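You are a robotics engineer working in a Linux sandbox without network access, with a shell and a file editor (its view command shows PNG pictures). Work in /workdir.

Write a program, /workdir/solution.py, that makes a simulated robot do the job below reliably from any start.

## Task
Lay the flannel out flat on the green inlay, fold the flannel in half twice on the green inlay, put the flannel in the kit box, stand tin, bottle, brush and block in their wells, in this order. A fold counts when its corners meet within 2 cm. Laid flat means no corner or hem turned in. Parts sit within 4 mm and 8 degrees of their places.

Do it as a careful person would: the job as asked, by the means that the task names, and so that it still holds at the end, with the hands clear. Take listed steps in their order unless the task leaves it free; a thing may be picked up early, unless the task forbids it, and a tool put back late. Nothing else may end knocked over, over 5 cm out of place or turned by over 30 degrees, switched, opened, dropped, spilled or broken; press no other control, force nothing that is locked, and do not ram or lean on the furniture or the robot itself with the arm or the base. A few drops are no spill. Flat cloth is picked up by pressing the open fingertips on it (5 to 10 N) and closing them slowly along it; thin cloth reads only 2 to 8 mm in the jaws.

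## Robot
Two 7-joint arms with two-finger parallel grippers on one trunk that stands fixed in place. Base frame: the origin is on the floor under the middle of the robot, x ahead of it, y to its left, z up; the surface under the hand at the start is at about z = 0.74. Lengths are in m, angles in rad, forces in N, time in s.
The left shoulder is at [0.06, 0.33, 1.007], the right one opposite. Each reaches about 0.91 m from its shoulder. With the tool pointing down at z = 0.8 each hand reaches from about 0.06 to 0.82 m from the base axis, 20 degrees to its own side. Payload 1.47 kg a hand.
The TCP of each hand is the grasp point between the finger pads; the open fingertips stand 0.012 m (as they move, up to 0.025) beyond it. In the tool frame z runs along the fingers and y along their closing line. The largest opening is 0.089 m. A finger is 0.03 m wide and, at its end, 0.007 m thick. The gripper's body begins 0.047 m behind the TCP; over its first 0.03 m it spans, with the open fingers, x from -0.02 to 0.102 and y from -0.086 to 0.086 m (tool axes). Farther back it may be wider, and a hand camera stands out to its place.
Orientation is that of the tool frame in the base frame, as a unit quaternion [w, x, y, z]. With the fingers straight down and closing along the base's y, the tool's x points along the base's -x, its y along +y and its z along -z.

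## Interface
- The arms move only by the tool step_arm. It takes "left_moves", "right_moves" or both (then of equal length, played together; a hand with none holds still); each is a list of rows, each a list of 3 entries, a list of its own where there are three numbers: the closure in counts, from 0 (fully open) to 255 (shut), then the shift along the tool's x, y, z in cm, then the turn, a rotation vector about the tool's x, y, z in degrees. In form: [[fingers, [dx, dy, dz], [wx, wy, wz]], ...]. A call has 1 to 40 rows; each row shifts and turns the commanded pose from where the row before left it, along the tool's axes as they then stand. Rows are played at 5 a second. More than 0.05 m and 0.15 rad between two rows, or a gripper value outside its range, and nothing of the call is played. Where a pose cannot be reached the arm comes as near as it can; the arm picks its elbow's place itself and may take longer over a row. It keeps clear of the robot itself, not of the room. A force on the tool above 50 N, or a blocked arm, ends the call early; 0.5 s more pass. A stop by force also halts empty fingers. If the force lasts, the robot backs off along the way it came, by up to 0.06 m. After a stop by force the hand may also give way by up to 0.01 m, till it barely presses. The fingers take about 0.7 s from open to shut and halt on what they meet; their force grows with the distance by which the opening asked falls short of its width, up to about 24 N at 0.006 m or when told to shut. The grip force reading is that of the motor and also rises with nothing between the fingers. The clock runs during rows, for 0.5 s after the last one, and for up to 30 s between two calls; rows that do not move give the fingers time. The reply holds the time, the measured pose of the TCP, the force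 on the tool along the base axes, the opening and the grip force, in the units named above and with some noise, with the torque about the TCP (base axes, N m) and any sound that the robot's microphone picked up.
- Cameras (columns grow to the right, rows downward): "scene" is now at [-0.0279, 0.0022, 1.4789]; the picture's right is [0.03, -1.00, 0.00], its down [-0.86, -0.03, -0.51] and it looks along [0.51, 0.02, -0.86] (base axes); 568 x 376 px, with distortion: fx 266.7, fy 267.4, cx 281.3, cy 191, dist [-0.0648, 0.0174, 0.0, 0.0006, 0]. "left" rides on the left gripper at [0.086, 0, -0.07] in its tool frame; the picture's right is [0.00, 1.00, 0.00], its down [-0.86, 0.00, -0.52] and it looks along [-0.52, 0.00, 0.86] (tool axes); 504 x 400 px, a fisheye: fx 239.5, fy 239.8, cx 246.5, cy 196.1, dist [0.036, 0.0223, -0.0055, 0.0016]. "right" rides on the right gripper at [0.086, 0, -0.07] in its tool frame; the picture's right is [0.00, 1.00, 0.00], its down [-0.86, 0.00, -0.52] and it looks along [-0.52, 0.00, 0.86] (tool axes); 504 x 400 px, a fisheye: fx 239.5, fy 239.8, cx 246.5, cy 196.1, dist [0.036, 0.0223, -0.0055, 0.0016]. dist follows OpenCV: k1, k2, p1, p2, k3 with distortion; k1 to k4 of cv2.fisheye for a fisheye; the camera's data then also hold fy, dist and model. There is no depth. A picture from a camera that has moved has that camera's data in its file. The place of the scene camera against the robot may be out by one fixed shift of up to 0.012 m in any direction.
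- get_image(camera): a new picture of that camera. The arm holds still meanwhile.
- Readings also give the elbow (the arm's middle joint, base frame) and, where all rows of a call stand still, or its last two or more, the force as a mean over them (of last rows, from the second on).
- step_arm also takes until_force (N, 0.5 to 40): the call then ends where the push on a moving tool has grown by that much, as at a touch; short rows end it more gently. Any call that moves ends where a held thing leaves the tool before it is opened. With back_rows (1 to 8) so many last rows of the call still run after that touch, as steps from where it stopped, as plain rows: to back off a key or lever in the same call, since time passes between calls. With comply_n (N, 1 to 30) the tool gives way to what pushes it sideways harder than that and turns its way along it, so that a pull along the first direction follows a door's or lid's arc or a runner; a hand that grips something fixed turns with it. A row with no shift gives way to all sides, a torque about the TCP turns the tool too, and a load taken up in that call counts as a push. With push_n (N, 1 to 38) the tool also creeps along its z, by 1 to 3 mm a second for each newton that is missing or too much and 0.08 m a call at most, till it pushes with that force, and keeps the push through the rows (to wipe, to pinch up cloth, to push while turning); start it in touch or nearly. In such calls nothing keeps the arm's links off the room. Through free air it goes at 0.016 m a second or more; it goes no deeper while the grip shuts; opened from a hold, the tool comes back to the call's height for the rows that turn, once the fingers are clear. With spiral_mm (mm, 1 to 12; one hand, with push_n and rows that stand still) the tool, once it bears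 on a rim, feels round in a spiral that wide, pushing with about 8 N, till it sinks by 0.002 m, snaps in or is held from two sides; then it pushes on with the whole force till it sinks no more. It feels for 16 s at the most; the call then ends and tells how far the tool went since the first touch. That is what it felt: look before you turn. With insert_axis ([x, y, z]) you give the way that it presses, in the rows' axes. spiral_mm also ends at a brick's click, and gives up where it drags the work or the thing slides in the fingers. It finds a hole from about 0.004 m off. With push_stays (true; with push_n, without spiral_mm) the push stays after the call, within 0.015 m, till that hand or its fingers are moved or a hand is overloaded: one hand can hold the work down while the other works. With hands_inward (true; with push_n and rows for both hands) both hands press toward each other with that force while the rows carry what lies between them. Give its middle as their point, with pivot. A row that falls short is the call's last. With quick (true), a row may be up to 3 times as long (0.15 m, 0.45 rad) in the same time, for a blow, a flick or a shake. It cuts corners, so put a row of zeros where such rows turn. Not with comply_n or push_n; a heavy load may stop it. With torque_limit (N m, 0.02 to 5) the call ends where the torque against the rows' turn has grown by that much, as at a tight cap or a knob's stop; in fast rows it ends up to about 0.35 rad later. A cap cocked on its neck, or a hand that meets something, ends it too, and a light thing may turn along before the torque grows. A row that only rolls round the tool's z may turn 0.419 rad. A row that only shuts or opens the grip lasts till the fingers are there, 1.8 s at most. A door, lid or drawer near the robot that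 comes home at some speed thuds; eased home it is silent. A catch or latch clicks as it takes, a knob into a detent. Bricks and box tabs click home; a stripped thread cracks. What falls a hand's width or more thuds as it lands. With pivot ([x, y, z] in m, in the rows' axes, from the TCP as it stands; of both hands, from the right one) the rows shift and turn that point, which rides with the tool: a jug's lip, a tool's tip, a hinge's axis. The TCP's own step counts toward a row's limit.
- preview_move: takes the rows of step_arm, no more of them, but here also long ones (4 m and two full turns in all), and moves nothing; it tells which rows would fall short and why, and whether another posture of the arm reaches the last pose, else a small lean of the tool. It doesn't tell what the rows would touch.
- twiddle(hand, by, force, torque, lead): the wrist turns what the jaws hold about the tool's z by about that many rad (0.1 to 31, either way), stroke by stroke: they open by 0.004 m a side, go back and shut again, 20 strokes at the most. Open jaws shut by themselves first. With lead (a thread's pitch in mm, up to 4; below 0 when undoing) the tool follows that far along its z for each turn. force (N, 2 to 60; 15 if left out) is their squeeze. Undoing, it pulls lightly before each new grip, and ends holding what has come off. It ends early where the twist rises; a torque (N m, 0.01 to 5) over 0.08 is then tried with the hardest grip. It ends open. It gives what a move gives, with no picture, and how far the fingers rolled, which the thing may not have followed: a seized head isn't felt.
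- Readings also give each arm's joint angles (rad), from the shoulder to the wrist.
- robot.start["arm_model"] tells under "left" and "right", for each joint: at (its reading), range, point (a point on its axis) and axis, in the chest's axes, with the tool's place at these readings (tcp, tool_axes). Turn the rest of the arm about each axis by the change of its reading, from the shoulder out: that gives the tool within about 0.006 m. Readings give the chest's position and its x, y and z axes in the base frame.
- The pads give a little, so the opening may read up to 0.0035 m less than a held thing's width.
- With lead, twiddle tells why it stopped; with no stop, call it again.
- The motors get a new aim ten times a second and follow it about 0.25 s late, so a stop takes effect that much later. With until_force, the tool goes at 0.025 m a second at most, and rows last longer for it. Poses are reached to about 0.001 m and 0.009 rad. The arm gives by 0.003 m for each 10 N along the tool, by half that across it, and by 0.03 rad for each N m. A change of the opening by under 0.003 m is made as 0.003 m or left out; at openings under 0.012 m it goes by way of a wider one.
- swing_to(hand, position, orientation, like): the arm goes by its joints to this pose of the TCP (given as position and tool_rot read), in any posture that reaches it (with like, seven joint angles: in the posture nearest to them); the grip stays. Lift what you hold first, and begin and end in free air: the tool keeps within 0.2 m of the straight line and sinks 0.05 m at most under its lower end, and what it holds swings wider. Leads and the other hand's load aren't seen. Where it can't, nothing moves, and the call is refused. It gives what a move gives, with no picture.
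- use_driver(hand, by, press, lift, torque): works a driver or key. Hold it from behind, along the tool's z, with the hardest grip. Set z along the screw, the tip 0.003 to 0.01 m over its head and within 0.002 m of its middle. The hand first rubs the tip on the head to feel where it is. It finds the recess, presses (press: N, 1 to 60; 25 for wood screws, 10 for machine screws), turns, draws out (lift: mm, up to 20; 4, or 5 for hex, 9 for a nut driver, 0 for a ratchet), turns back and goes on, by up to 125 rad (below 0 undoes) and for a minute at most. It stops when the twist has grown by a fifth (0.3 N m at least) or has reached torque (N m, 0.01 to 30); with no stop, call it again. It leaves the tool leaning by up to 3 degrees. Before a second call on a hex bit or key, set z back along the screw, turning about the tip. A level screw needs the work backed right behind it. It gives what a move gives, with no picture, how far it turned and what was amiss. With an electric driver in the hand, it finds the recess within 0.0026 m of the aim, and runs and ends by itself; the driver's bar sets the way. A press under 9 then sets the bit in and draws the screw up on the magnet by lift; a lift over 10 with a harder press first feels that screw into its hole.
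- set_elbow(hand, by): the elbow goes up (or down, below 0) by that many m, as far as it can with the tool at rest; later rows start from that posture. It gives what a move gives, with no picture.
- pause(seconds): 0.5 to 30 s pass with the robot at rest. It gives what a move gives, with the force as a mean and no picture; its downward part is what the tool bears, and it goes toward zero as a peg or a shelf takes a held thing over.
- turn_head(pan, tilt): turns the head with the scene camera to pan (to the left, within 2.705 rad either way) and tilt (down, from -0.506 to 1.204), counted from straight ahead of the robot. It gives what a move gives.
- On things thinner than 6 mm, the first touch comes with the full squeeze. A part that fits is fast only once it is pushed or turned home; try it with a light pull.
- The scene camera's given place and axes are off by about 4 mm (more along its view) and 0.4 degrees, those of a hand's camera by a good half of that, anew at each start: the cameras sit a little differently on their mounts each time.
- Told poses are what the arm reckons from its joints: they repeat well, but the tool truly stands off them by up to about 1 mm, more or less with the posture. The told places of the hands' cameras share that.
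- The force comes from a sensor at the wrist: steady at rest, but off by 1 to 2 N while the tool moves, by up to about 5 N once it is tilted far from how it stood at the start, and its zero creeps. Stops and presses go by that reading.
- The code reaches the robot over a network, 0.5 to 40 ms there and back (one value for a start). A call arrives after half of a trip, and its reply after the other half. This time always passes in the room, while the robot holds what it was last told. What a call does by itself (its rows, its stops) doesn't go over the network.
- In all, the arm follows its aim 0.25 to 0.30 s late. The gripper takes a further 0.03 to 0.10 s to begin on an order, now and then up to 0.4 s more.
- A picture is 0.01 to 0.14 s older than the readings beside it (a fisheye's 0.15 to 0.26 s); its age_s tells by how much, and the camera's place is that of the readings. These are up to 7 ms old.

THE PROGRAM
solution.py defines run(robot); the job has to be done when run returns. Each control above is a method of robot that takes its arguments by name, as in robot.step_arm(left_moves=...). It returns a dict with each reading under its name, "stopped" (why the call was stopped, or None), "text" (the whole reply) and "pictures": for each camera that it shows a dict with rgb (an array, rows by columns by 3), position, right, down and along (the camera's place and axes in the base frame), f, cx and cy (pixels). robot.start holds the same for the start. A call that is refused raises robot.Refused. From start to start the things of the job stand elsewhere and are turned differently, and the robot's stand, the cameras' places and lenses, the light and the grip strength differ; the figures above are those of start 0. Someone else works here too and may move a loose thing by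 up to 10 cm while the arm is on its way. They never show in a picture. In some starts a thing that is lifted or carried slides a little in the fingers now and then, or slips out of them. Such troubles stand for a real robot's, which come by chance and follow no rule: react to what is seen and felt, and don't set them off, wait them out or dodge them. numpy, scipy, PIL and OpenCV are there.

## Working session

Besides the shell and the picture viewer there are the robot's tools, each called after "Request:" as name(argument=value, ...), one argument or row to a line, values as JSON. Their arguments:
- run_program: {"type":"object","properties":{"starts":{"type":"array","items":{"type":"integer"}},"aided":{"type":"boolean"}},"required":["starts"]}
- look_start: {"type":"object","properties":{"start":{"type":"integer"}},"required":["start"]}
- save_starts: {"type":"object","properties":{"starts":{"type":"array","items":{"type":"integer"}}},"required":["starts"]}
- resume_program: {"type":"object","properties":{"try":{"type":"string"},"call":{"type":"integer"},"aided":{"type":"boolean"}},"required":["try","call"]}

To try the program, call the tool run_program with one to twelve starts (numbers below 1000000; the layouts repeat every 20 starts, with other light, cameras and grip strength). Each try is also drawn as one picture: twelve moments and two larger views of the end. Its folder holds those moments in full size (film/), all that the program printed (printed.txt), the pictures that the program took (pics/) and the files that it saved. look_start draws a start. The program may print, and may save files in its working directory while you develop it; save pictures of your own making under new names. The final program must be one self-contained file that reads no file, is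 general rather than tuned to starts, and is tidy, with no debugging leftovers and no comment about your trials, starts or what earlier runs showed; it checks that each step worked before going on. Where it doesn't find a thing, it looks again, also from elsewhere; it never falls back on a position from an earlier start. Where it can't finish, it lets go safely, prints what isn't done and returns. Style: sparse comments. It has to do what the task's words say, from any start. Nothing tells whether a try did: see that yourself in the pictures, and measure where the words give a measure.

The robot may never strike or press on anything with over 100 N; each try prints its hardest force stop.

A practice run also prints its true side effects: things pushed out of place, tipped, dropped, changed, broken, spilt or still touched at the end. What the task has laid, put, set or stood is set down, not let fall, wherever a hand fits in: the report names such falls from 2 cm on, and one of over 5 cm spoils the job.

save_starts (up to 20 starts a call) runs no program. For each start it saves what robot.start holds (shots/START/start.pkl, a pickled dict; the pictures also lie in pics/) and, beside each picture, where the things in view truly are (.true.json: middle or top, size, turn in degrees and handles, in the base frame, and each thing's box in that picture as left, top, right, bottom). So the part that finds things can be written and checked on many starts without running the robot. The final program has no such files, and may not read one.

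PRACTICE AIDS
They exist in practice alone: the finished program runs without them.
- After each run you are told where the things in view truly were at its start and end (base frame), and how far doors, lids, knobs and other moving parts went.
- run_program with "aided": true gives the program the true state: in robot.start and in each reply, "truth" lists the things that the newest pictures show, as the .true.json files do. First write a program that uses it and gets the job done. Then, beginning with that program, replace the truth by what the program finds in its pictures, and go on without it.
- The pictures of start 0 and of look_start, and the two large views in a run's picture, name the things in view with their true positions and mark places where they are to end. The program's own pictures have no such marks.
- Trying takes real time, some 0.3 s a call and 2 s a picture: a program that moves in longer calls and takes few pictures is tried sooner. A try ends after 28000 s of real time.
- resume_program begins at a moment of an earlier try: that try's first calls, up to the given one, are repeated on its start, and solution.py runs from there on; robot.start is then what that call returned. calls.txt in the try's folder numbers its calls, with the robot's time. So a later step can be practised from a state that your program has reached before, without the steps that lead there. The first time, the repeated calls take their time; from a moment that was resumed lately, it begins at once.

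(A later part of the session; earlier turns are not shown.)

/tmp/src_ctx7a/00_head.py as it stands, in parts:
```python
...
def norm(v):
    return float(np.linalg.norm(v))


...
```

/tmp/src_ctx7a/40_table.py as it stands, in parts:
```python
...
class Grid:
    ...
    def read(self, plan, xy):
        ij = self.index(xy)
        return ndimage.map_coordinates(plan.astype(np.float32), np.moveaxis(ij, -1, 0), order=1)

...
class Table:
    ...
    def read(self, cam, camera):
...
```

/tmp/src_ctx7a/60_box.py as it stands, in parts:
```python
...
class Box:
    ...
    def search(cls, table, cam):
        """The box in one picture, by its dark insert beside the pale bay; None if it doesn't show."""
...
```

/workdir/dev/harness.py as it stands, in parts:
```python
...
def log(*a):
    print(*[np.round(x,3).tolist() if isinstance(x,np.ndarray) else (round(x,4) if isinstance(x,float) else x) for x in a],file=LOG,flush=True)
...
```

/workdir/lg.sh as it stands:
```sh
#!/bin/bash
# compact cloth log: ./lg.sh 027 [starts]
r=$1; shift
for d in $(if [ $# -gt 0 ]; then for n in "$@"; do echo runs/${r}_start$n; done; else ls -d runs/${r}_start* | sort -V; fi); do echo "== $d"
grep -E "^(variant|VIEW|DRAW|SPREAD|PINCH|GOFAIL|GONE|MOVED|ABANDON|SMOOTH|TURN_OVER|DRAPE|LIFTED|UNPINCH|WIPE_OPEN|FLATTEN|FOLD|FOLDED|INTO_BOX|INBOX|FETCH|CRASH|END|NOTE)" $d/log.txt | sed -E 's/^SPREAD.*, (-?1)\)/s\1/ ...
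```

View /tmp/a.png

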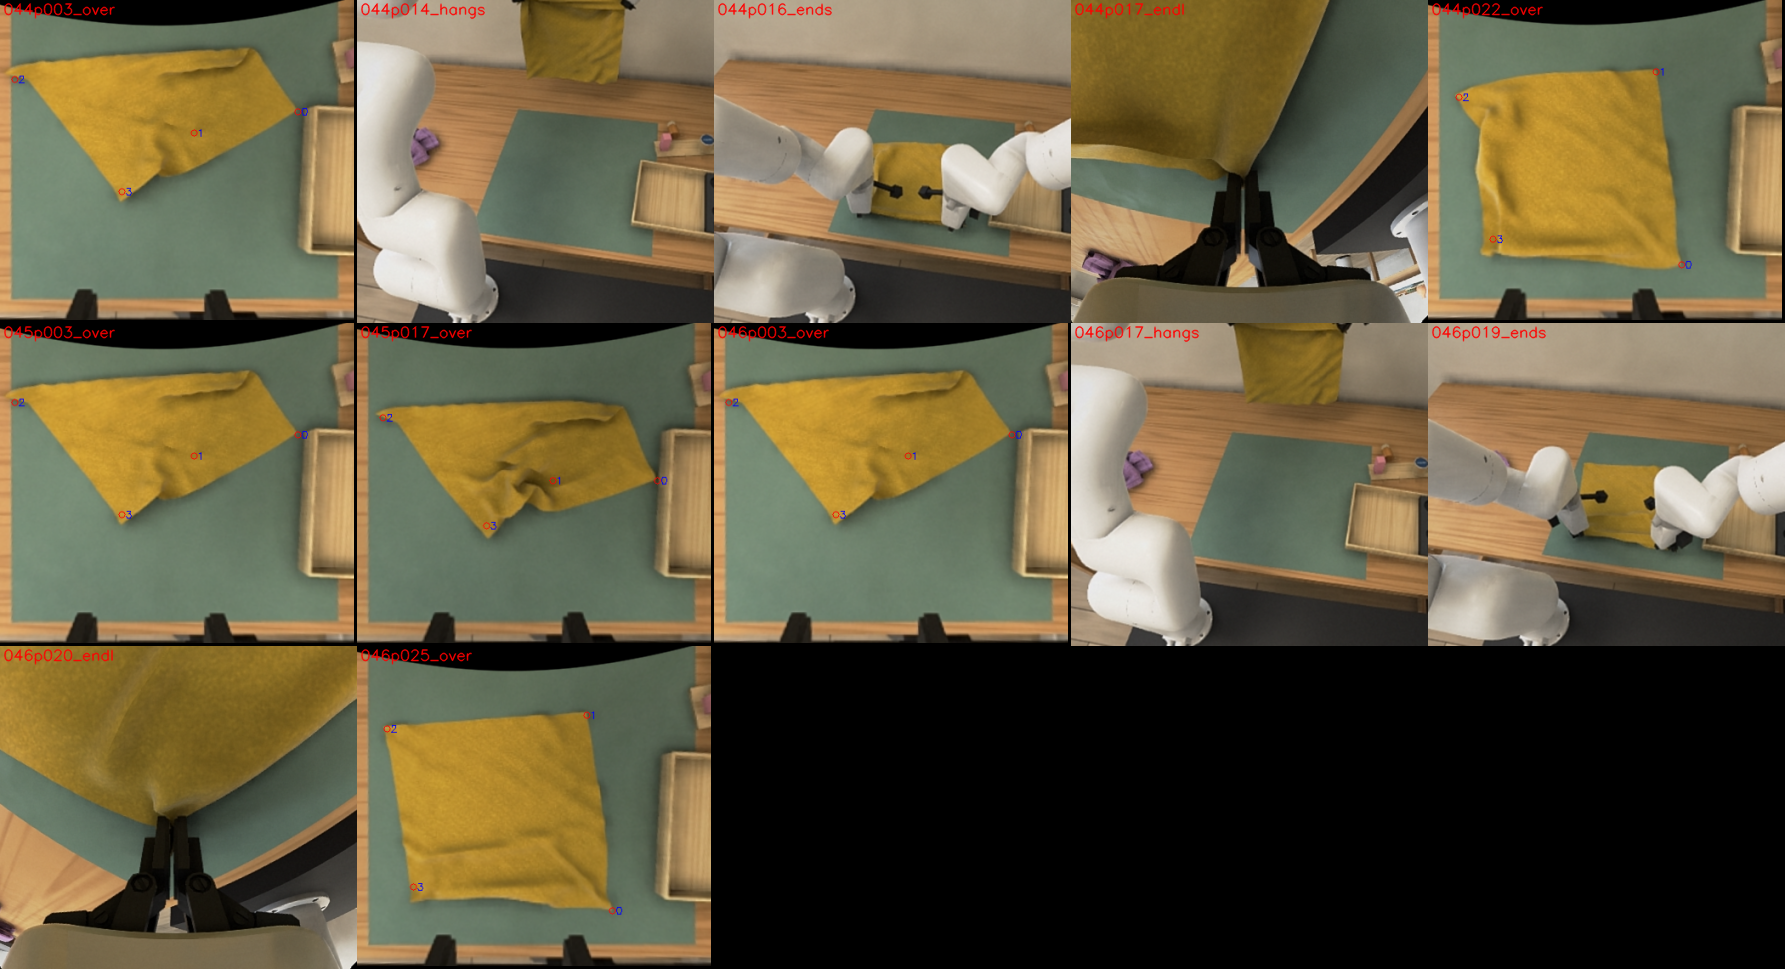

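```bash
cd /workdir && ./lg.sh 037 10 12 15 19 | cut -c1-170; grep -n "71\.\|force" runs/037_start12/log.txt | grep -v "changed by" | head -5 | cut -c1-300
```

```text
== runs/037_start10

 45 a.30 [214,246,360,35] [378,218] b70 s22 .29 d [107,192,242,70,298,56]  P [2] D P [2] 
 66 a.52 [287,291,52,416] [450,292] b11 s10 .5 d [253,282,270,285,444,32]  s-1 P [2,2] 
 80 a.76 [279,262,273,266] [371,392] b19 s15 .73 d [246,205,264,304,334,379] tuck [9,75,20,34] SM 
 91 a.67 [249,272,265,239] [391,330] b31 s19 .65 d [231,205,256,284,353,331]  s1 P [32,13] 
 108 a.81 [327,303,242,275] [438,362] b29 s19 .78 d [230,223,298,313,391,348] tuck [7,49,42,11] SM 
 122 a.94 [295,288,310,313] [448,402] b15 s12 .9 d [296,262,307,314,400,431] tuck [8,30,17,9] SM 
 136 a.90 [302,291,282,299] [422,408] b9 s15 .87 d [292,268,311,303,427,402] tuck [5,25,11,6] WIPE  
 148 a.90 [307,282,278,306] [422,406] b6 s12 .86 d [298,270,296,309,428,401] tuck [3,17,10,5] WIPE  
 161 a.90 [308,281,277,307] [422,406] b7 s12 .86 d [300,273,296,309,428,405] tuck [2,17,10,3] WIPE  
 173 a.90 [309,280,278,307] [423,407] b6 s12 .86 d [300,273,296,309,428,405] tuck [4,18,11,4] SM 
 185 a.97 [311,317,297,294] [445,416] b9 s10 .94 d [307,279,311,313,420,435] tuck [8,21,7,4] SM 
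 199 a.92 [304,293,288,302] [422,417] b9 s13 .88 d [299,271,309,304,425,411] tuck [6,25,7,7] P [99,2] DRAPE 208 True 
 211 a.68 [204,295,225,312] [373,370] b9 s14 .65 d [305,118,311,131,338,326]  WIPE  
 220 a.68 [206,295,225,313] [372,372] b11 s14 .65 d [305,118,310,130,338,325]  WIPE  
 230 a.68 [211,288,224,315] [370,373] b14 s16 .66 d [304,117,308,131,337,322]  TURN_OVER 230  s-1 P [24,24] 
 247 a.92 [311,291,278,313] [429,413] b25 s20 .88 d [296,232,292,304,412,378] tuck [7,38,27,2] SM 
 256 a.99 [316,322,304,293] [450,423] b23 s16 .94 d [300,251,305,314,410,415] tuck [2,35,29,2] SM 
 267 a.95 [313,298,287,307] [434,418] b17 s17 .91 d [302,265,308,312,440,397] tuck [1,27,19,5] WIPE  
 277 a.95 [309,298,290,307] [435,416] b14 s14 .91 d [297,267,308,312,440,395] tuck [2,27,18,5] WIPE  
 287 a.95 [309,299,292,307] [438,415] b14 s14 .91 d [297,274,312,312,447,395] tuck [1,26,15,5] WIPE  
 296 a.95 [308,299,293,308] [437,416] b13 s15 .92 d [297,274,312,312,447,395] tuck [1,26,16,4] SM 
 307 a1.01 [316,311,305,314] [436,444] b15 s11 .97 d [301,288,316,315,443,418] tuck [1,28,9,1] SM 
 318 a1.00 [303,309,314,311] [440,435] b14 s12 .96 d [304,288,317,310,447,415] tuck [1,24,11,3] FLATTEN 318  NOTE flat [[0.622,0.051,0.746],[0.572,0.351,0.74],[0.284,0.34
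 331 a.51 [321,158,306,157] [350,351] b7 s7 .5 d [306,22,314,9,320,301]  NOTE fold1 [[3,6],[12,13]] FOLDED 1 True SM 
 349 a.51 [319,159,306,155] [348,351] b7 s5 .5 d [301,24,315,10,321,296]  NOTE aligned [[-2.0,-10.0],[-5.0,-21.0]] [[4,6],[10,20]] bottom moved [[-2.0,-9.0],[-5.0,-14.0]]
 367 a.26 [164,160,160,150] [222,226] b7 s5 .26 d [27,20,12,16,11,27]  NOTE fold2 [[0.419,0.233,0.743],[0.436,0.212,0.742],[0.43,0.231,0.741],[0.432,0.237,0.751]] FOLDED 
 388 a.26 [162,160,146,157] [228,214] b7 s5 .26 d [29,22,26,22,10,30]  FOLDED 2 True INBOX True [0.087,0.086] END 389 1978 
== runs/037_start12

 45 a.31 [224,274,344,2] [343,224] b62 s25 .3 d [90,184,233,117,274,107]  P [24] D P [19] 
 66 a.65 [305,297,105,374] [436,318] b21 s15 .64 d [290,292,281,177,443,142]  s-1 P [19,19] 
 81 a.89 [321,270,280,315] [460,373] b20 s16 .86 d [289,281,291,276,443,356] tuck [41,1,6,19] SM 
 95 a.37 [264,195,234,265] [445,170] b83 s33 .38 d [202,175,195,188,184,332]  P [35] DRAW 100 False ABANDON 103 
 109 a.37 [276,166,208,263] [419,179] b55 s26 .38 d [201,162,210,185,188,330]  P [16] D P [24] 
 130 a.71 [285,292,165,337] [404,358] b11 s8 .69 d [296,152,254,260,247,397] tuck [113,20,9,3] s-1 P [19,19] 
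 145 a.81 [310,296,221,300] [407,385] b11 s9 .78 d [305,298,251,219,413,333] tuck [5,88,10,13] SM 
 154 a.78 [297,205,302,295] [400,375] b8 s11 .75 d [310,291,237,217,388,347] tuck [7,86,15,3] s1 P [24,27] 
 171 a.78 [279,304,218,296] [382,394] b11 s13 .76 d [309,301,245,211,401,338] tuck [88,30,1,1] SM 
 185 a.77 [287,297,225,297] [435,341] b5 s11 .75 d [308,303,277,218,446,317] tuck [85,15,10,2] P [19] D P [16] 
 205 a.51 [294,298,29,391] [404,308] b9 s12 .5 d [296,295,213,289,76,407]  s-1 P [24,19] 
 220 a.88 [280,273,311,296] [413,408] b6 s8 .86 d [307,310,279,290,422,416] tuck [2,2,14,10] SM 
 234 a.89 [291,296,283,300] [433,393] b8 s6 .87 d [309,303,283,300,410,434] tuck [6,6,12,6] WIPE  
 247 a.89 [292,294,285,302] [434,394] b11 s9 .87 d [309,303,281,300,410,433] tuck [5,5,12,10] WIPE  
 259 a.89 [292,294,285,300] [433,394] b10 s8 .87 d [309,303,280,300,409,433] tuck [4,5,11,9] WIPE  
 272 a.90 [295,295,285,300] [433,397] b8 s7 .87 d [309,303,280,303,412,433] tuck [3,5,11,8] SM 
 284 a.96 [301,306,307,299] [442,416] b4 s7 .93 d [312,311,307,309,448,427] tuck [1,10,6,2] SM 
 298 a1.00 [307,312,312,309] [443,434] b3 s4 .98 d [314,314,314,315,440,448] tuck [2,4,4,1] FLATTEN 298  NOTE flat [[0.258,0.357,0.747],[0.572,0.343,0.743],[0.553,0.03,0.
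 310 a.52 [152,310,166,322] [353,354] b10 s9 .52 d [30,315,12,314,325,303]  NOTE fold1 [[3,12],[-26,11]] FOLDED 1 True SM 
 328 a.52 [315,166,318,151] [354,353] b8 s7 .52 d [29,313,12,312,323,302]  NOTE aligned [[-7.0,-13.0],[-19.0,14.0]] [[5,11],[-25,13]] bottom moved [[-6.0,-13.0],[-24.0,14
 346 a.26 [160,149,155,163] [222,221] b12 s9 .25 d [23,11,20,23,24,17]  NOTE fold2 [[0.404,0.219,0.741],[0.407,0.242,0.741],[0.403,0.241,0.751],[0.421,0.233,0.746]] FOLDE
 366 a.26 [158,143,156,178] [232,216] b9 s7 .26 d [23,15,35,39,18,27]  FOLDED 2 False INBOX False [0.093,0.086] FETCH 366  ABANDON 366 END 367 2082 
== runs/037_start15

 41 a.28 [182,270,371,48] [390,197] b97 s26 .27 d [102,186,238,65,289,61]  P [2] D P [25] 
 62 a.79 [300,310,194,322] [430,362] b10 s10 .76 d [310,294,293,154,442,248] tuck [109,12,9,1] s-1 P [2,2] 
 75 a.83 [300,315,273,250] [431,366] b15 s16 .81 d [283,268,299,294,437,368] tuck [22,6,29,9] SM 
 84 a.78 [288,269,253,279] [401,367] b9 s17 .76 d [284,266,301,292,392,416] tuck [3,10,23,15] s1 P [15,2] 
 102 a.91 [303,272,301,303] [420,413] b8 s26 .89 d [308,283,306,298,427,418] tuck [1,4,37,5] SM 
 114 a.90 [274,298,303,293] [427,398] b5 s22 .88 d [306,282,310,300,412,435] tuck [2,7,29,7] WIPE  
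 126 a.90 [274,298,303,293] [427,397] b5 s23 .88 d [305,282,311,300,412,435] tuck [2,8,30,6] WIPE  
 138 a.90 [304,294,274,298] [427,400] b6 s25 .87 d [307,280,310,299,412,433] tuck [3,6,32,7] SM 
 150 a.95 [305,285,308,307] [444,408] b4 s21 .93 d [313,291,314,308,449,418] tuck [3,3,28,2] SM 
 162 a.96 [299,307,302,302] [443,413] b4 s11 .94 d [310,300,314,307,427,443] tuck [3,12,7,4] SM 
 176 a.98 [307,304,308,301] [438,425] b2 s11 .95 d [311,307,315,308,450,428] tuck [3,12,5,3] SM 
 188 a1.00 [310,310,314,304] [432,443] b4 s9 .97 d [315,309,315,312,444,442] tuck [3,10,3,3] FLATTEN 188  NOTE flat [[0.401,-0.051,0.745],[0.415,0.264,0.741],[0.724,0.253
 200 a.51 [312,153,319,158] [354,349] b7 s4 .51 d [315,10,314,6,312,318]  NOTE fold1 [[5,3],[-9,3]] FOLDED 1 True SM 
 218 a.51 [156,310,155,317] [348,351] b7 s5 .5 d [315,10,314,5,311,318]  NOTE aligned [[2.0,-11.0],[-5.0,2.0]] [[4,3],[-9,3]] bottom moved [[0.0,-9.0],[-5.0,3.0]] FOLDED 
 238 a.30 [162,197,187,148] [264,223] b33 s20 .29 d [14,48,38,93,62,81]  NOTE fold2 [[0.425,0.133,0.742],[0.427,0.119,0.741],[0.417,0.072,0.741],[0.389,0.048,0.752]] FOLD
 271 a.26 [163,163,147,160] [232,216] b12 s19 .25 d [35,63,44,78,41,98]  P [25] D P [2] D P [92] UNPINCH 299 P [2] END 310 1836 
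== runs/037_start19

 40 a.31 [238,215,310,35] [326,247] b31 s19 .3 d [108,190,235,75,285,44]  P [25] D P [25] 
 61 a.68 [300,303,131,372] [454,321] b19 s15 .66 d [291,264,293,172,448,130]  s-1 P [68,21] 
 80 a.96 [295,310,307,301] [437,421] b20 s15 .92 d [290,271,310,304,445,380] tuck [0,1,43,8] SM 
 94 a1.01 [309,315,311,312] [441,441] b19 s16 .97 d [292,277,316,310,444,398] tuck [2,2,44,2] WIPE  
 106 a1.00 [310,316,308,311] [442,439] b20 s15 .97 d [292,276,316,310,444,397] tuck [2,2,42,1] s1 P [21,15] 
 123 a.86 [302,311,250,295] [437,378] b23 s16 .82 d [290,268,305,205,441,305] tuck [40,9,47,6] SM 
 137 a.82 [291,291,237,307] [390,406] b20 s13 .79 d [274,268,306,202,407,334] tuck [43,13,41,8] WIPE  
 149 a.83 [292,293,237,306] [390,407] b20 s13 .79 d [275,268,306,202,408,334] tuck [45,12,41,9] WIPE  
 161 a.85 [290,294,248,307] [397,409] b19 s13 .81 d [275,268,307,219,412,342] tuck [36,14,42,7] WIPE  
 173 a.85 [292,294,248,308] [397,410] b19 s13 .81 d [275,269,307,219,412,342] tuck [38,13,41,8] SM 
 185 a.91 [305,308,264,314] [449,391] b18 s13 .87 d [294,276,312,236,451,332] tuck [31,6,39,1] SM 
 197 a.86 [300,305,248,294] [398,411] b21 s13 .83 d [285,275,300,224,411,354] tuck [27,10,42,4] P [21,21] DRAPE 207 True 
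 210 a.74 [306,212,313,247] [387,382] b4 s7 .71 d [288,177,313,185,359,341] tuck [61,41,3,2] WIPE  
 219 a.74 [305,212,312,246] [387,381] b4 s7 .71 d [288,177,312,183,359,339] tuck [61,42,2,2] WIPE  
 229 a.74 [306,211,312,246] [387,382] b6 s7 .71 d [288,177,313,183,360,339] tuck [61,42,3,3] TURN_OVER 229  s-1 P [25,21] 
 243 a.96 [315,317,298,290] [444,417] b26 s18 .92 d [293,268,303,312,430,400] tuck [4,46,12,3] SM 
 254 a.97 [315,303,297,308] [444,420] b20 s14 .93 d [295,278,300,311,449,385] tuck [0,39,5,4] SM 
 265 a1.02 [316,314,312,311] [443,443] b23 s16 .99 d [294,281,313,315,445,404] tuck [3,42,0,2] WIPE  
 274 a1.02 [311,315,313,312] [442,442] b11 s9 .98 d [306,298,313,315,445,425] tuck [3,20,1,3] WIPE  
 283 a1.02 [313,313,311,313] [443,441] b9 s7 .98 d [307,300,313,315,445,428] tuck [3,17,2,1] FLATTEN 283  NOTE flat [[0.624,0.011,0.741],[0.61,0.317,0.764],[0.311,0.327,0
 295 a.52 [159,322,157,308] [358,346] b8 s6 .51 d [317,10,315,19,308,324]  NOTE fold1 [[-18,-6],[2,-9]] FOLDED 1 True SM 
 313 a.52 [155,323,158,310] [359,347] b8 s6 .51 d [317,10,316,19,309,325]  NOTE aligned [[0.0,14.0],[11.0,-3.0]] [[-17,-8],[3,-9]] bottom moved [[4.0,15.0],[12.0,-2.0]] F
 331 a.27 [149,150,167,184] [232,226] b18 s14 .26 d [57,33,16,23,25,37]  NOTE fold2 [[0.432,0.206,0.744],[0.423,0.15,0.75],[0.434,0.181,0.744],[0.421,0.187,0.752]] FOLDED
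106:# 90 step_arm  t=171.5 (8) stopped in row 6 (left hand): the force on the tool passed its limit at 71 N (the readings are from after the  ['stops so far: 1, the hardest at 71 N'] r [0.4345, -0.0966, 0.9422] F[0.8, -0.8, 0.7] w0.0408/0.5
173:# 141 step_arm  t=271.3 (10)  ['stops so far: 1, the hardest at 71 N'] l [0.2876, 0.3434, 0.7747] F[0.0, -0.4, 0.8] w0.0464/0.1 r [0.2848, 0.0937, 0.772] F[0.3, 0.3, 0.3] w0.0467/0.1
377:# 304 step_arm  t=571.2 (4)  ['stops so far: 1, the hardest at 71 N'] l [0.4102, 0.3345, 0.8021] F[-0.5, 0.1, 1.1] w0.0024/3.1 r [0.3932, 0.0511, 0.8004] F[-0.1, 0.1, 0.5] w0.0024/4.4
```

```bash
cd /workdir && sed -n 96,114p runs/037_start12/log.txt | cut -c1-330; sed -n 168,174p runs/037_start12/log.txt | cut -c1-250; sed -n 84,93p runs/037_start12/calls.txt
```

```text
# 82 swing_to  t=158.8 (5)   l [0.3086, 0.3483, 0.8584] F[0.0, 0.1, 0.4] w0.0408/0.2
# 83 swing_to  t=161.0 (3)   r [0.5388, 0.1444, 0.8579] F[0.2, 0.5, 0.2] w0.0405/0.1
# 84 step_arm  t=162.0 (1)   l [0.3087, 0.3481, 0.8587] F[-0.2, 0.1, 0.2] w0.0208/0.1 r [0.5389, 0.1444, 0.8583] F[0.1, 0.4, 0.3] w0.0205/0.1
# 85 get_image left t=None (1)  
# 86 get_image right t=None (1)  
# 87 step_arm  t=163.6 (3)   l [0.3077, 0.3486, 0.7694] F[-0.1, 0.0, 0.8] w0.0208/0.0 r [0.5388, 0.1445, 0.7681] F[0.7, 0.4, 0.5] w0.0205/0.1
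# 88 step_arm  t=167.8 (18)   l [0.2799, 0.3678, 0.7684] F[1.6, -2.6, 8.5] w0.0213/0.8 r [0.553, 0.1101, 0.7662] F[-2.2, 3.7, 5.4] w0.0213/1.6
# 89 step_arm  t=169.9 (8)   l [0.2775, 0.3682, 0.8551] F[0.1, -0.4, 0.7] w0.0213/0.4 r [0.5544, 0.1067, 0.8511] F[-0.1, 0.6, 0.2] w0.0205/0.0
   SHORT {'left': 0.004, 'right': 0.006} ["left joints allow a turn about the tool's z of: [1.571, -6.283]", "right joints allow a turn about the tool's z of: [3.316, -3.316]"] [-0.129, -0.592, -0.152, 2.883, 0.03, 1.023, -2.602] [0.48, 0.813, 0.379, 1.241, -0.295, 1.145, 0.063]
SMOOTH 89 True
# 90 step_arm  t=171.5 (8) stopped in row 6 (left hand): the force on the tool passed its limit at 71 N (the readings are from after the  ['stops so far: 1, the hardest at 71 N'] r [0.4345, -0.0966, 0.9422] F[0.8, -0.8, 0.7] w0.0408/0.5
# 91 step_arm  t=175.0 (5)  ['stops so far: 1, the hardest at 71 N'] l [0.3871, 0.2193, 1.0756] F[-0.1, 0.0, 0.7] w0.0413/0.1
# 92 get_image left t=None (2)  
# 93 step_arm  t=176.5 (2)  ['stops so far: 1, the hardest at 71 N'] r [0.3995, -0.2402, 0.9901] F[0.1, 0.4, 0.1] w0.0405/0.0
# 94 step_arm  t=178.1 (2)  ['stops so far: 1, the hardest at 71 N'] l [0.2729, 0.274, 1.1166] F[0.3, -0.1, 0.8] w0.0413/0.2
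# 95 get_image left t=None (1)  
VIEW 95 area 0.37 sides [264, 195, 234, 265] diag [445, 170] blunt 83 stray 33 | open 0.38 d [202, 175, 195, 188, 184, 332] 
# 96 swing_to  t=180.2 (3)  ['stops so far: 1, the hardest at 71 N'] l [0.3066, 0.3717, 0.8609] F[-0.2, -0.2, 0.3] w0.0413/0.0
# 97 get_image left t=None (1)  
PINCH 137 True [0.0019, 0.0019]
# 138 step_arm  t=262.1 (24)  ['stops so far: 1, the hardest at 71 N'] l [0.7066, 0.3208, 1.112] F[-0.1, -0.3, 1.2] w0.0019/7.6 r [0.6976, 0.1082, 1.1138] F[0.5, 0.1, 0.4] w0.0019/3.7
# 139 step_arm  t=263.8 (7)  ['stops so far: 1, the hardest at 71 N'] l [0.7068, 0.3309, 1.1109] F[-0.2, -0.2, 0.8] w0.0019/8.4 r [0.6981, 0.1, 1.1139] F[0.1, 0.2, 0.4] w0.0019/3.0
# 140 step_arm  t=269.1 (27)  ['stops so far: 1, the hardest at 71 N'] l [0.3037, 0.3283, 0.7759] F[-0.1, -0.1, 0.7] w0.0019/7.4 r [0.3, 0.1084, 0.7733] F[0.5, 0.5, 1.2] w0.0019/3.3
LAID 140 True 0.22
# 141 step_arm  t=271.3 (10)  ['stops so far: 1, the hardest at 71 N'] l [0.2876, 0.3434, 0.7747] F[0.0, -0.4, 0.8] w0.0464/0.1 r [0.2848, 0.0937, 0.772] F[0.3, 0.3, 0.3] w0.0467/0.1
# 142 step_arm  t=272.6 (4)  ['stops so far: 1, the hardest at 71 N'] l [0.2881, 0.3432, 0.8747] F[-0.2, 0.3, 0.8] w0.0464/0.1 r [0.2846, 0.0932, 0.8722] F[0.3, 0.6, 0.3] w0.0467/0.1
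84 162.0 s step_arm
85 162.0 s get_image
86 162.1 s get_image
87 163.6 s step_arm
88 167.8 s step_arm
89 169.9 s step_arm
90 171.5 s step_arm
91 175.0 s step_arm
92 175.1 s get_image
93 176.5 s step_arm
```

```bash
cd /workdir && for n in 16 8 18; do echo == $n; grep -B7 -m1 "^GOFAIL" runs/037_start$n/log.txt | cut -c1-260; done; grep -c GOFAIL runs/037_start*/log.txt | tr '\n' ' '; cat dev/drycloth.py
```

```text
== 16
# 64 get_image right t=None (1)  
# 65 step_arm  t=112.6 (4)   l [0.4412, 0.1429, 0.7693] F[0.3, 0.1, 0.2] w0.0405/0.0 r [0.5987, -0.0412, 0.7699] F[0.0, 0.1, 0.4] w0.0399/0.0
# 66 step_arm  t=114.8 (10)   l [0.4595, 0.1403, 0.766] F[-2.1, 0.0, 7.8] w0.0015/1.0 r [0.6011, -0.0238, 0.7655] F[-0.8, -2.2, 6.9] w0.0027/3.9
# 67 step_arm  t=116.1 (6)   l [0.4591, 0.1416, 0.8025] F[0.2, -0.1, 0.0] w0.0012/1.0 r [0.5998, -0.0233, 0.7997] F[-0.3, -0.2, 0.3] w0.0024/3.4
   SHORT {'left': 0.004, 'right': 0.006} ["left joints allow a turn about the tool's z of: [4.189, -2.793]", "right joints allow a turn about the tool's z of: [4.363, -2.618]"] [0.166, 0.194, 0.272, 2.344, -0.087, 0.614, 0.415] [0.284, 0.719, 0.295, 1.541, -0.
PINCH 67 True [0.0012, 0.0024]
# 68 step_arm  t=121.1 (25)   l [0.7649, 0.2295, 1.1127] F[0.0, 0.2, 0.3] w0.0/23.0 r [0.7615, 0.0049, 1.1143] F[0.1, 0.3, -0.4] w0.0024/2.7
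GOFAIL 68 [0.0, 0.0024]
== 8
# 75 get_image left t=None (1)  
# 76 get_image right t=None (1)  
# 77 step_arm  t=144.8 (3)   l [0.5949, 0.3215, 0.7677] F[-0.1, 0.1, 0.2] w0.04/0.0 r [0.4712, 0.1648, 0.7694] F[0.0, 0.3, 0.3] w0.0404/0.0
# 78 step_arm  t=146.9 (12)   l [0.5937, 0.3047, 0.7669] F[-0.3, 2.3, 8.4] w0.004/6.8 r [0.4888, 0.1675, 0.7663] F[-2.0, -0.4, 7.5] w0.0024/4.4
# 79 step_arm  t=148.3 (9)   l [0.5914, 0.3033, 0.8014] F[0.0, -0.2, -0.3] w0.004/6.6 r [0.4891, 0.1665, 0.8011] F[0.0, -0.1, -0.1] w0.002/4.8
   SHORT {'left': 0.006, 'right': 0.005} ["left joints allow a turn about the tool's z of: [5.061, -2.269]", "right joints allow a turn about the tool's z of: [2.443, -4.363]"] [0.066, 0.429, -0.016, 1.983, 0.003, 0.73, 1.384] [0.606, 0.853, 0.372, 1.323, -0.3
PINCH 79 True [0.004, 0.002]
GOFAIL 79 [0.004, 0.002]
== 18
# 152 get_image left t=None (2)  
# 153 get_image right t=None (1)  
# 154 step_arm  t=299.9 (4)   l [0.387, 0.1736, 0.7688] F[0.9, 0.3, 0.0] w0.0403/0.0 r [0.4532, -0.0345, 0.7685] F[0.1, 0.2, 0.3] w0.0403/0.1
# 155 step_arm  t=302.0 (10)   l [0.4031, 0.164, 0.7662] F[-0.5, 1.0, 6.1] w0.0015/28.1 r [0.4594, -0.0169, 0.7657] F[-0.3, -1.7, 7.0] w0.0027/8.1
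# 156 step_arm  t=303.4 (6)   l [0.4025, 0.1648, 0.8024] F[1.2, 0.3, -0.6] w0.0015/27.6 r [0.4581, -0.0163, 0.8013] F[-0.1, 0.2, 0.1] w0.0027/8.1
   SHORT {'left': 0.004, 'right': 0.005} ["left joints allow a turn about the tool's z of: [2.967, -2.967]", "right joints allow a turn about the tool's z of: [4.363, -3.142]"] [0.407, 0.017, 0.044, 2.569, -0.005, 0.557, -0.03] [0.375, 0.377, 0.302, 2.089, -0.
PINCH 156 True [0.0015, 0.0027]
GOFAIL 156 [0.0015, 0.0027]
runs/037_start10/log.txt:0 runs/037_start11/log.txt:0 runs/037_start12/log.txt:0 runs/037_start13/log.txt:0 runs/037_start14/log.txt:0 runs/037_start15/log.txt:0 runs/037_start16/log.txt:2 runs/037_start17/log.txt:0 runs/037_start18/log.txt:1 runs/037_start19/log.txt:0 runs/037_start8/log.txt:1 runs/037_start9/log.txt:0 import sys,time
exec(open('/workdir/dev/dry.py').read())
src=open('/workdir/dev/plancheck.py').read(); exec(src[src.index('FULL='):src.index('for n in')])
def poly(t,P):
    m=np.zeros(t.grid.shape,np.uint8); cv2.fillPoly(m,[np.int32(np.round(t.grid.index(np.array(P))))[:,::-1]],1); return Shape(t.grid,m>0)
def rect(t,c,a,b,ang,skew=0): return poly(t,[c+toward(ang)*u*a/2+across(toward(ang))*(v*b/2+u*skew) for u,v in((1,1),(-1,1),(-1,-1),(1,-1))])
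Flannel.closer=lambda s,shape,h,tip:(shape,tip); Flannel.unmoved=lambda *a:True; Flannel.is_lifted=lambda *a:True
for nm in('smooth','drape'):
    def w(s,*a,f=getattr(Flannel,nm),nm=nm,**k):
        x=f(s,*a,**k)
        if not x: out.append('NO'+nm)
        return x
    setattr(Flannel,nm,w)
_ab=Pincers.abandon
def ab(s,h): out.append('ABANDON'); _ab(s,h)
Pincers.abandon=ab
_go=Pincers.go
def go(s,st,*a,**k):
    r=_go(s,st,*a,**k); LE.append(max(norm(aim_of(x[h][1])[1]) for x in st for h in x))
    if not r: out.append('GOFAIL')
    return r
Pincers.go=go
import os
if os.environ.get('WHY'):
    _re=Rig.rehearse
    def re(s,poses,q=None,cl=None):
        g,e=_re(s,poses,q,cl)
        if cl and g<=0.006:
            qq=dict(q); op=dict(s.opening)
            for k,stage in enumerate(zip(*poses.values())):
                bad=None
                for h,(p,R,w) in zip(poses,stage):
                    x=s.chain[h].solve(p,R,qq[h],rounds=10); op[h]=w
                    if x is None or not s.chain[h].allows(x): bad=('limit',h,x if x is None else np.round(x,2)); break
                    qq[h]=x
                    if cl(h,x,w)<=0.006: bad=('scene',h)
                if not bad and s.off_wall('right',qq['right'])<=0.002: bad=('wall',np.round(qq['right'],2))
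                if not bad and s.room(qq,op)<=0.006: bad=('arms',)
                if bad: print('   why',n,len(out),k,'/',len(poses[h]),round(g,3),*bad,[np.round(x[0],2) for x in stage]); break
        return g,e
    Rig.rehearse=re
    _fl=Rig.fly
    def fl(s,ways,**k):
        a={h:(np.round(s.place(h),2),round(aim_of(s.axes(h))[0])) for h in HANDS}; x=_fl(s,ways,**k)
        if not x: print('   nofly',n,len(out),a,{h:(np.round(w[-1][0],2),round(aim_of(w[-1][1])[0])) for h,w in ways.items()})
        return x
    Rig.fly=fl
    _rc=Rig.reach
    def rc(s,h,place,hd,lean=(0,0),along=None):
        try: return _rc(s,h,place,hd,lean,along)
        except Unreachable:
            if along is None: print('   unreach',n,len(out),h,np.round(place(aim(hd,lean)),2),round(hd))
            raise
    Rig.reach=rc
for n in (map(int,sys.argv[1:]) if sys.argv[1:] else range(20)):
    r=Dry(n); r.thin=True; rig=Rig(r); t=Table(rig); t.survey(t.read(Cam(r.start['pictures']['scene']),'scene')); t.park(); tr=truth(n); sc=Scene(t); t.look=lambda h:True
    c=np.array(tr['kit box']['centre'][:2]); k=np.array(tr['kit box top']['top'][:2]); sc.box=Box(c,bearing(c-k)-90,t.z)
    sc.things={k.name:true_thing(k,tr[FULL[k.name]],n) for k in KINDS}; out=[]; f=Flannel(sc); G=t.mid; H=f.home; t0=time.time()
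    def step(name,fn,shape,xy=H,h=0.42):
        global cloth_plan,LE
        LE=[0]; cloth_plan=lambda *a:(shape.mask,np.ones_like(shape.mask)); f.overview(xy,h); ta=r.t
        try: x=fn(shape)
        except Unreachable: x='UNREACH'
        out.append('%s%s(%d,%ds)'%(name,'' if x is True or isinstance(x,Shape) or x is None else ' '+str(x).upper(),max(LE),r.t-ta))
    def heap(s,m=1):
        global cloth_plan
        A=H+(-0.12,-0.16)+0.45*toward(58); cone=poly(t,[A,A-toward(58+m*17)*0.29,A-toward(58)*0.39,A-toward(58-m*10)*0.28]); cloth_plan=lambda *a:(cone.mask,None); return f.open_heap(s)
    def spread(away):
        def fn(s):
            f.let_go_at=[p for p,_,_ in s.tips() if (p-s.mid)@toward(away)>0]; f_h=f.hems; f.hems=lambda s,q:f_h(s,q)[:1 if s.area>0.07 else 2]; plan=f.plan_spread(s,Quad(s)); f.hems=f_h
            return bool(plan) and f.spread(s,*plan)
        return fn
    for m in(1,-1): step('heap',lambda s:heap(s,m),poly(t,[G+(-0.18,-0.05),G+(-0.05,0.07),G+(0.13,0),G+(0,-0.05)])); E=np.mean(f.let_go_at,0); sd=1 if E[0]>G[0] else -1; f.let_go_at=[]; step('kite%d'%sd,spread(90-90*sd),poly(t,[E+(0,0.19),E+(-sd*0.28,0.07),E+(-sd*0.13,-0.21),E+(0,-0.14)]))
    if os.environ.get('KITE'): print(n,' '.join(out),flush=True); continue
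    for nm,away,ang in(('near',0,0),('far',180,0),('L',-60,30),('R',60,-30),): step(nm,spread(away),rect(t,H,.312,.312,ang) if ang==0 else rect(t,H+(0.02,0),.312,.312,ang))
    E=np.array([np.clip(0.57,G[0]+0.01,G[0]+0.08),H[1]+0.05]); step('tri',spread(0),poly(t,[E+(0,0.21),E+(-0.225,0),E+(0,-0.21)]))
    for sk in(0.01,-0.01): step('sq',f.stretch,rect(t,H,.312,.312,0,sk))
    for k in range(4): step('w%d'%k,lambda s:f.wipe_open(s,Quad(s),k) or f.rig.opening['left']>0.07 or f.rig.opening['right']>0.07,rect(t,H,.312,.312,0)); t.park()
    for sx in(1,-1): step('turn%d'%sx,lambda s:f.turn_over(s,H+(sx*0.15,0.15)),rect(t,H,.312,.312,-5*sx))
    step('f1',f.fold_once,rect(t,H,.312,.312,3))
    c=H+(0.01,0); step('al',lambda s:f.smooth(s,np.array([c+0.045*toward(115)+u*0.13*toward(25) for u in(1,-1)]),np.array([0.01*toward(115)]*2)),rect(t,c,.312,.158,25),c); step('f2',f.fold_twice,rect(t,c,.312,.158,25),c)
    c=H+(0.035,-0.05); step('box',f.into_box,rect(t,c,.16,.16,0),c,0.26); b=sc.box.world(Box.BAY); step('in',lambda s:bool(f.is_in_box(s)),rect(t,b,.16,.16,sc.box.yaw),b,0.3)
    step('fetch',lambda s:f.fetch(s) or f.hands.holding(['right']),rect(t,b,.16,.16,sc.box.yaw),b); _ab(f.hands,H)
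    print(n,np.round(G,2),round(H[1]-G[1],2),' '.join(out),'short',r.short,'gap %.3f'%r.worst,'sw',r.swings,'%.0fs'%(time.time()-t0),flush=True)
```

```bash
cd /workdir && cat > /tmp/f.py <<'E'
import sys,glob,pickle,re,numpy as np
def T(d,k):
    p=pickle.load(open(glob.glob(d+'/p%03d_*.pkl'%k)[0],'rb')); return np.array([x for x in p['truth'] if x['name']=='flannel'][0]['own_corners'])
tw=lambda a:np.array([np.cos(np.radians(a)),np.sin(np.radians(a))])
for d in sorted(glob.glob('/workdir/runs/%s_start*'%sys.argv[1])):
    L=open(d+'/log.txt').read().split('\n'); V=[(i,int(l.split()[1]),l) for i,l in enumerate(L) if l.startswith('VIEW')]
    for i,l in enumerate(L):
        if l.startswith('FLATTEN'):
            a=[v for v in V if v[0]<i][-1]; b=[v for v in V if v[0]>i]
            if not b: continue
            A,B=T(d,a[1]),T(d,b[0][1]); m=A.mean(0); name=[('F' if c[0]>m[0] else 'N')+('L' if c[1]>m[1] else 'R') for c in A]; ix={n:k for k,n in enumerate(name)}
            sh=np.linalg.norm(A[ix['FR']]-A[ix['NL']])-np.linalg.norm(A[ix['FL']]-A[ix['NR']])
            rel=[[int(round(1e3*(B[ix['N'+s]]-B[ix['F'+s]])[:2]@tw(x))) for x in(115,25)] for s in 'RL']
            ang=np.degrees(np.arctan2(*(A[ix['FL']]+A[ix['NL']]-A[ix['FR']]-A[ix['NR']])[1::-1]))
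            print(d.split('/')[-1],name,'shear %.0f ang %.0f'%(sh*1e3,ang),'R,L',rel,re.search(r'diag \[.*?\]',a[2])[0],'z',np.round((B[:,2]-.74)*1e3))
E
python /tmp/f.py '03[67]'
```

```text
036_start0 ['FR', 'FL', 'NL', 'NR'] shear 11 ang 92 R,L [[-2, 5], [4, 4]] diag [445, 432] z [1. 1. 1. 3.]
036_start1 ['NR', 'FR', 'FL', 'NL'] shear -11 ang 95 R,L [[6, -1], [2, -2]] diag [444, 435] z [ 5.  1.  1. 11.]
036_start11 ['FL', 'NL', 'NR', 'FR'] shear -11 ang 90 R,L [[25, -2], [2, 9]] diag [432, 431] z [ 1.  1. 17.  0.]
036_start5 ['NR', 'FR', 'FL', 'NL'] shear -23 ang 97 R,L [[13, -14], [1, 2]] diag [442, 431] z [ 8.  6.  3. 11.]
036_start8 ['FR', 'FL', 'NL', 'NR'] shear 5 ang 85 R,L [[-28, -9], [10, -7]] diag [439, 443] z [1. 5. 7. 4.]
037_start10 ['FR', 'FL', 'NL', 'NR'] shear 32 ang 97 R,L [[3, 6], [12, 13]] diag [440, 435] z [ 1. 14. 28.  8.]
037_start11 ['NR', 'NL', 'FL', 'FR'] shear -19 ang 91 R,L [[17, 1], [-19, 14]] diag [442, 436] z [ 8.  5. 11.  7.]
037_start12 ['NL', 'FL', 'FR', 'NR'] shear -8 ang 87 R,L [[3, 12], [-26, 11]] diag [443, 434] z [10.  1.  6.  5.]
037_start13 ['FR', 'FL', 'NL', 'NR'] shear 4 ang 88 R,L [[4, 7], [2, 7]] diag [445, 436] z [ 3.  4. 11.  7.]
037_start15 ['NR', 'NL', 'FL', 'FR'] shear -2 ang 88 R,L [[5, 3], [-9, 3]] diag [432, 443] z [8. 1. 1. 8.]
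037_start17 ['FR', 'NR', 'NL', 'FL'] shear 10 ang 89 R,L [[-4, 5], [21, 16]] diag [436, 441] z [ 2.  3. 13.  1.]
037_start19 ['FR', 'FL', 'NL', 'NR'] shear 17 ang 91 R,L [[-18, -6], [2, -9]] diag [443, 441] z [4. 1. 4. 6.]
```

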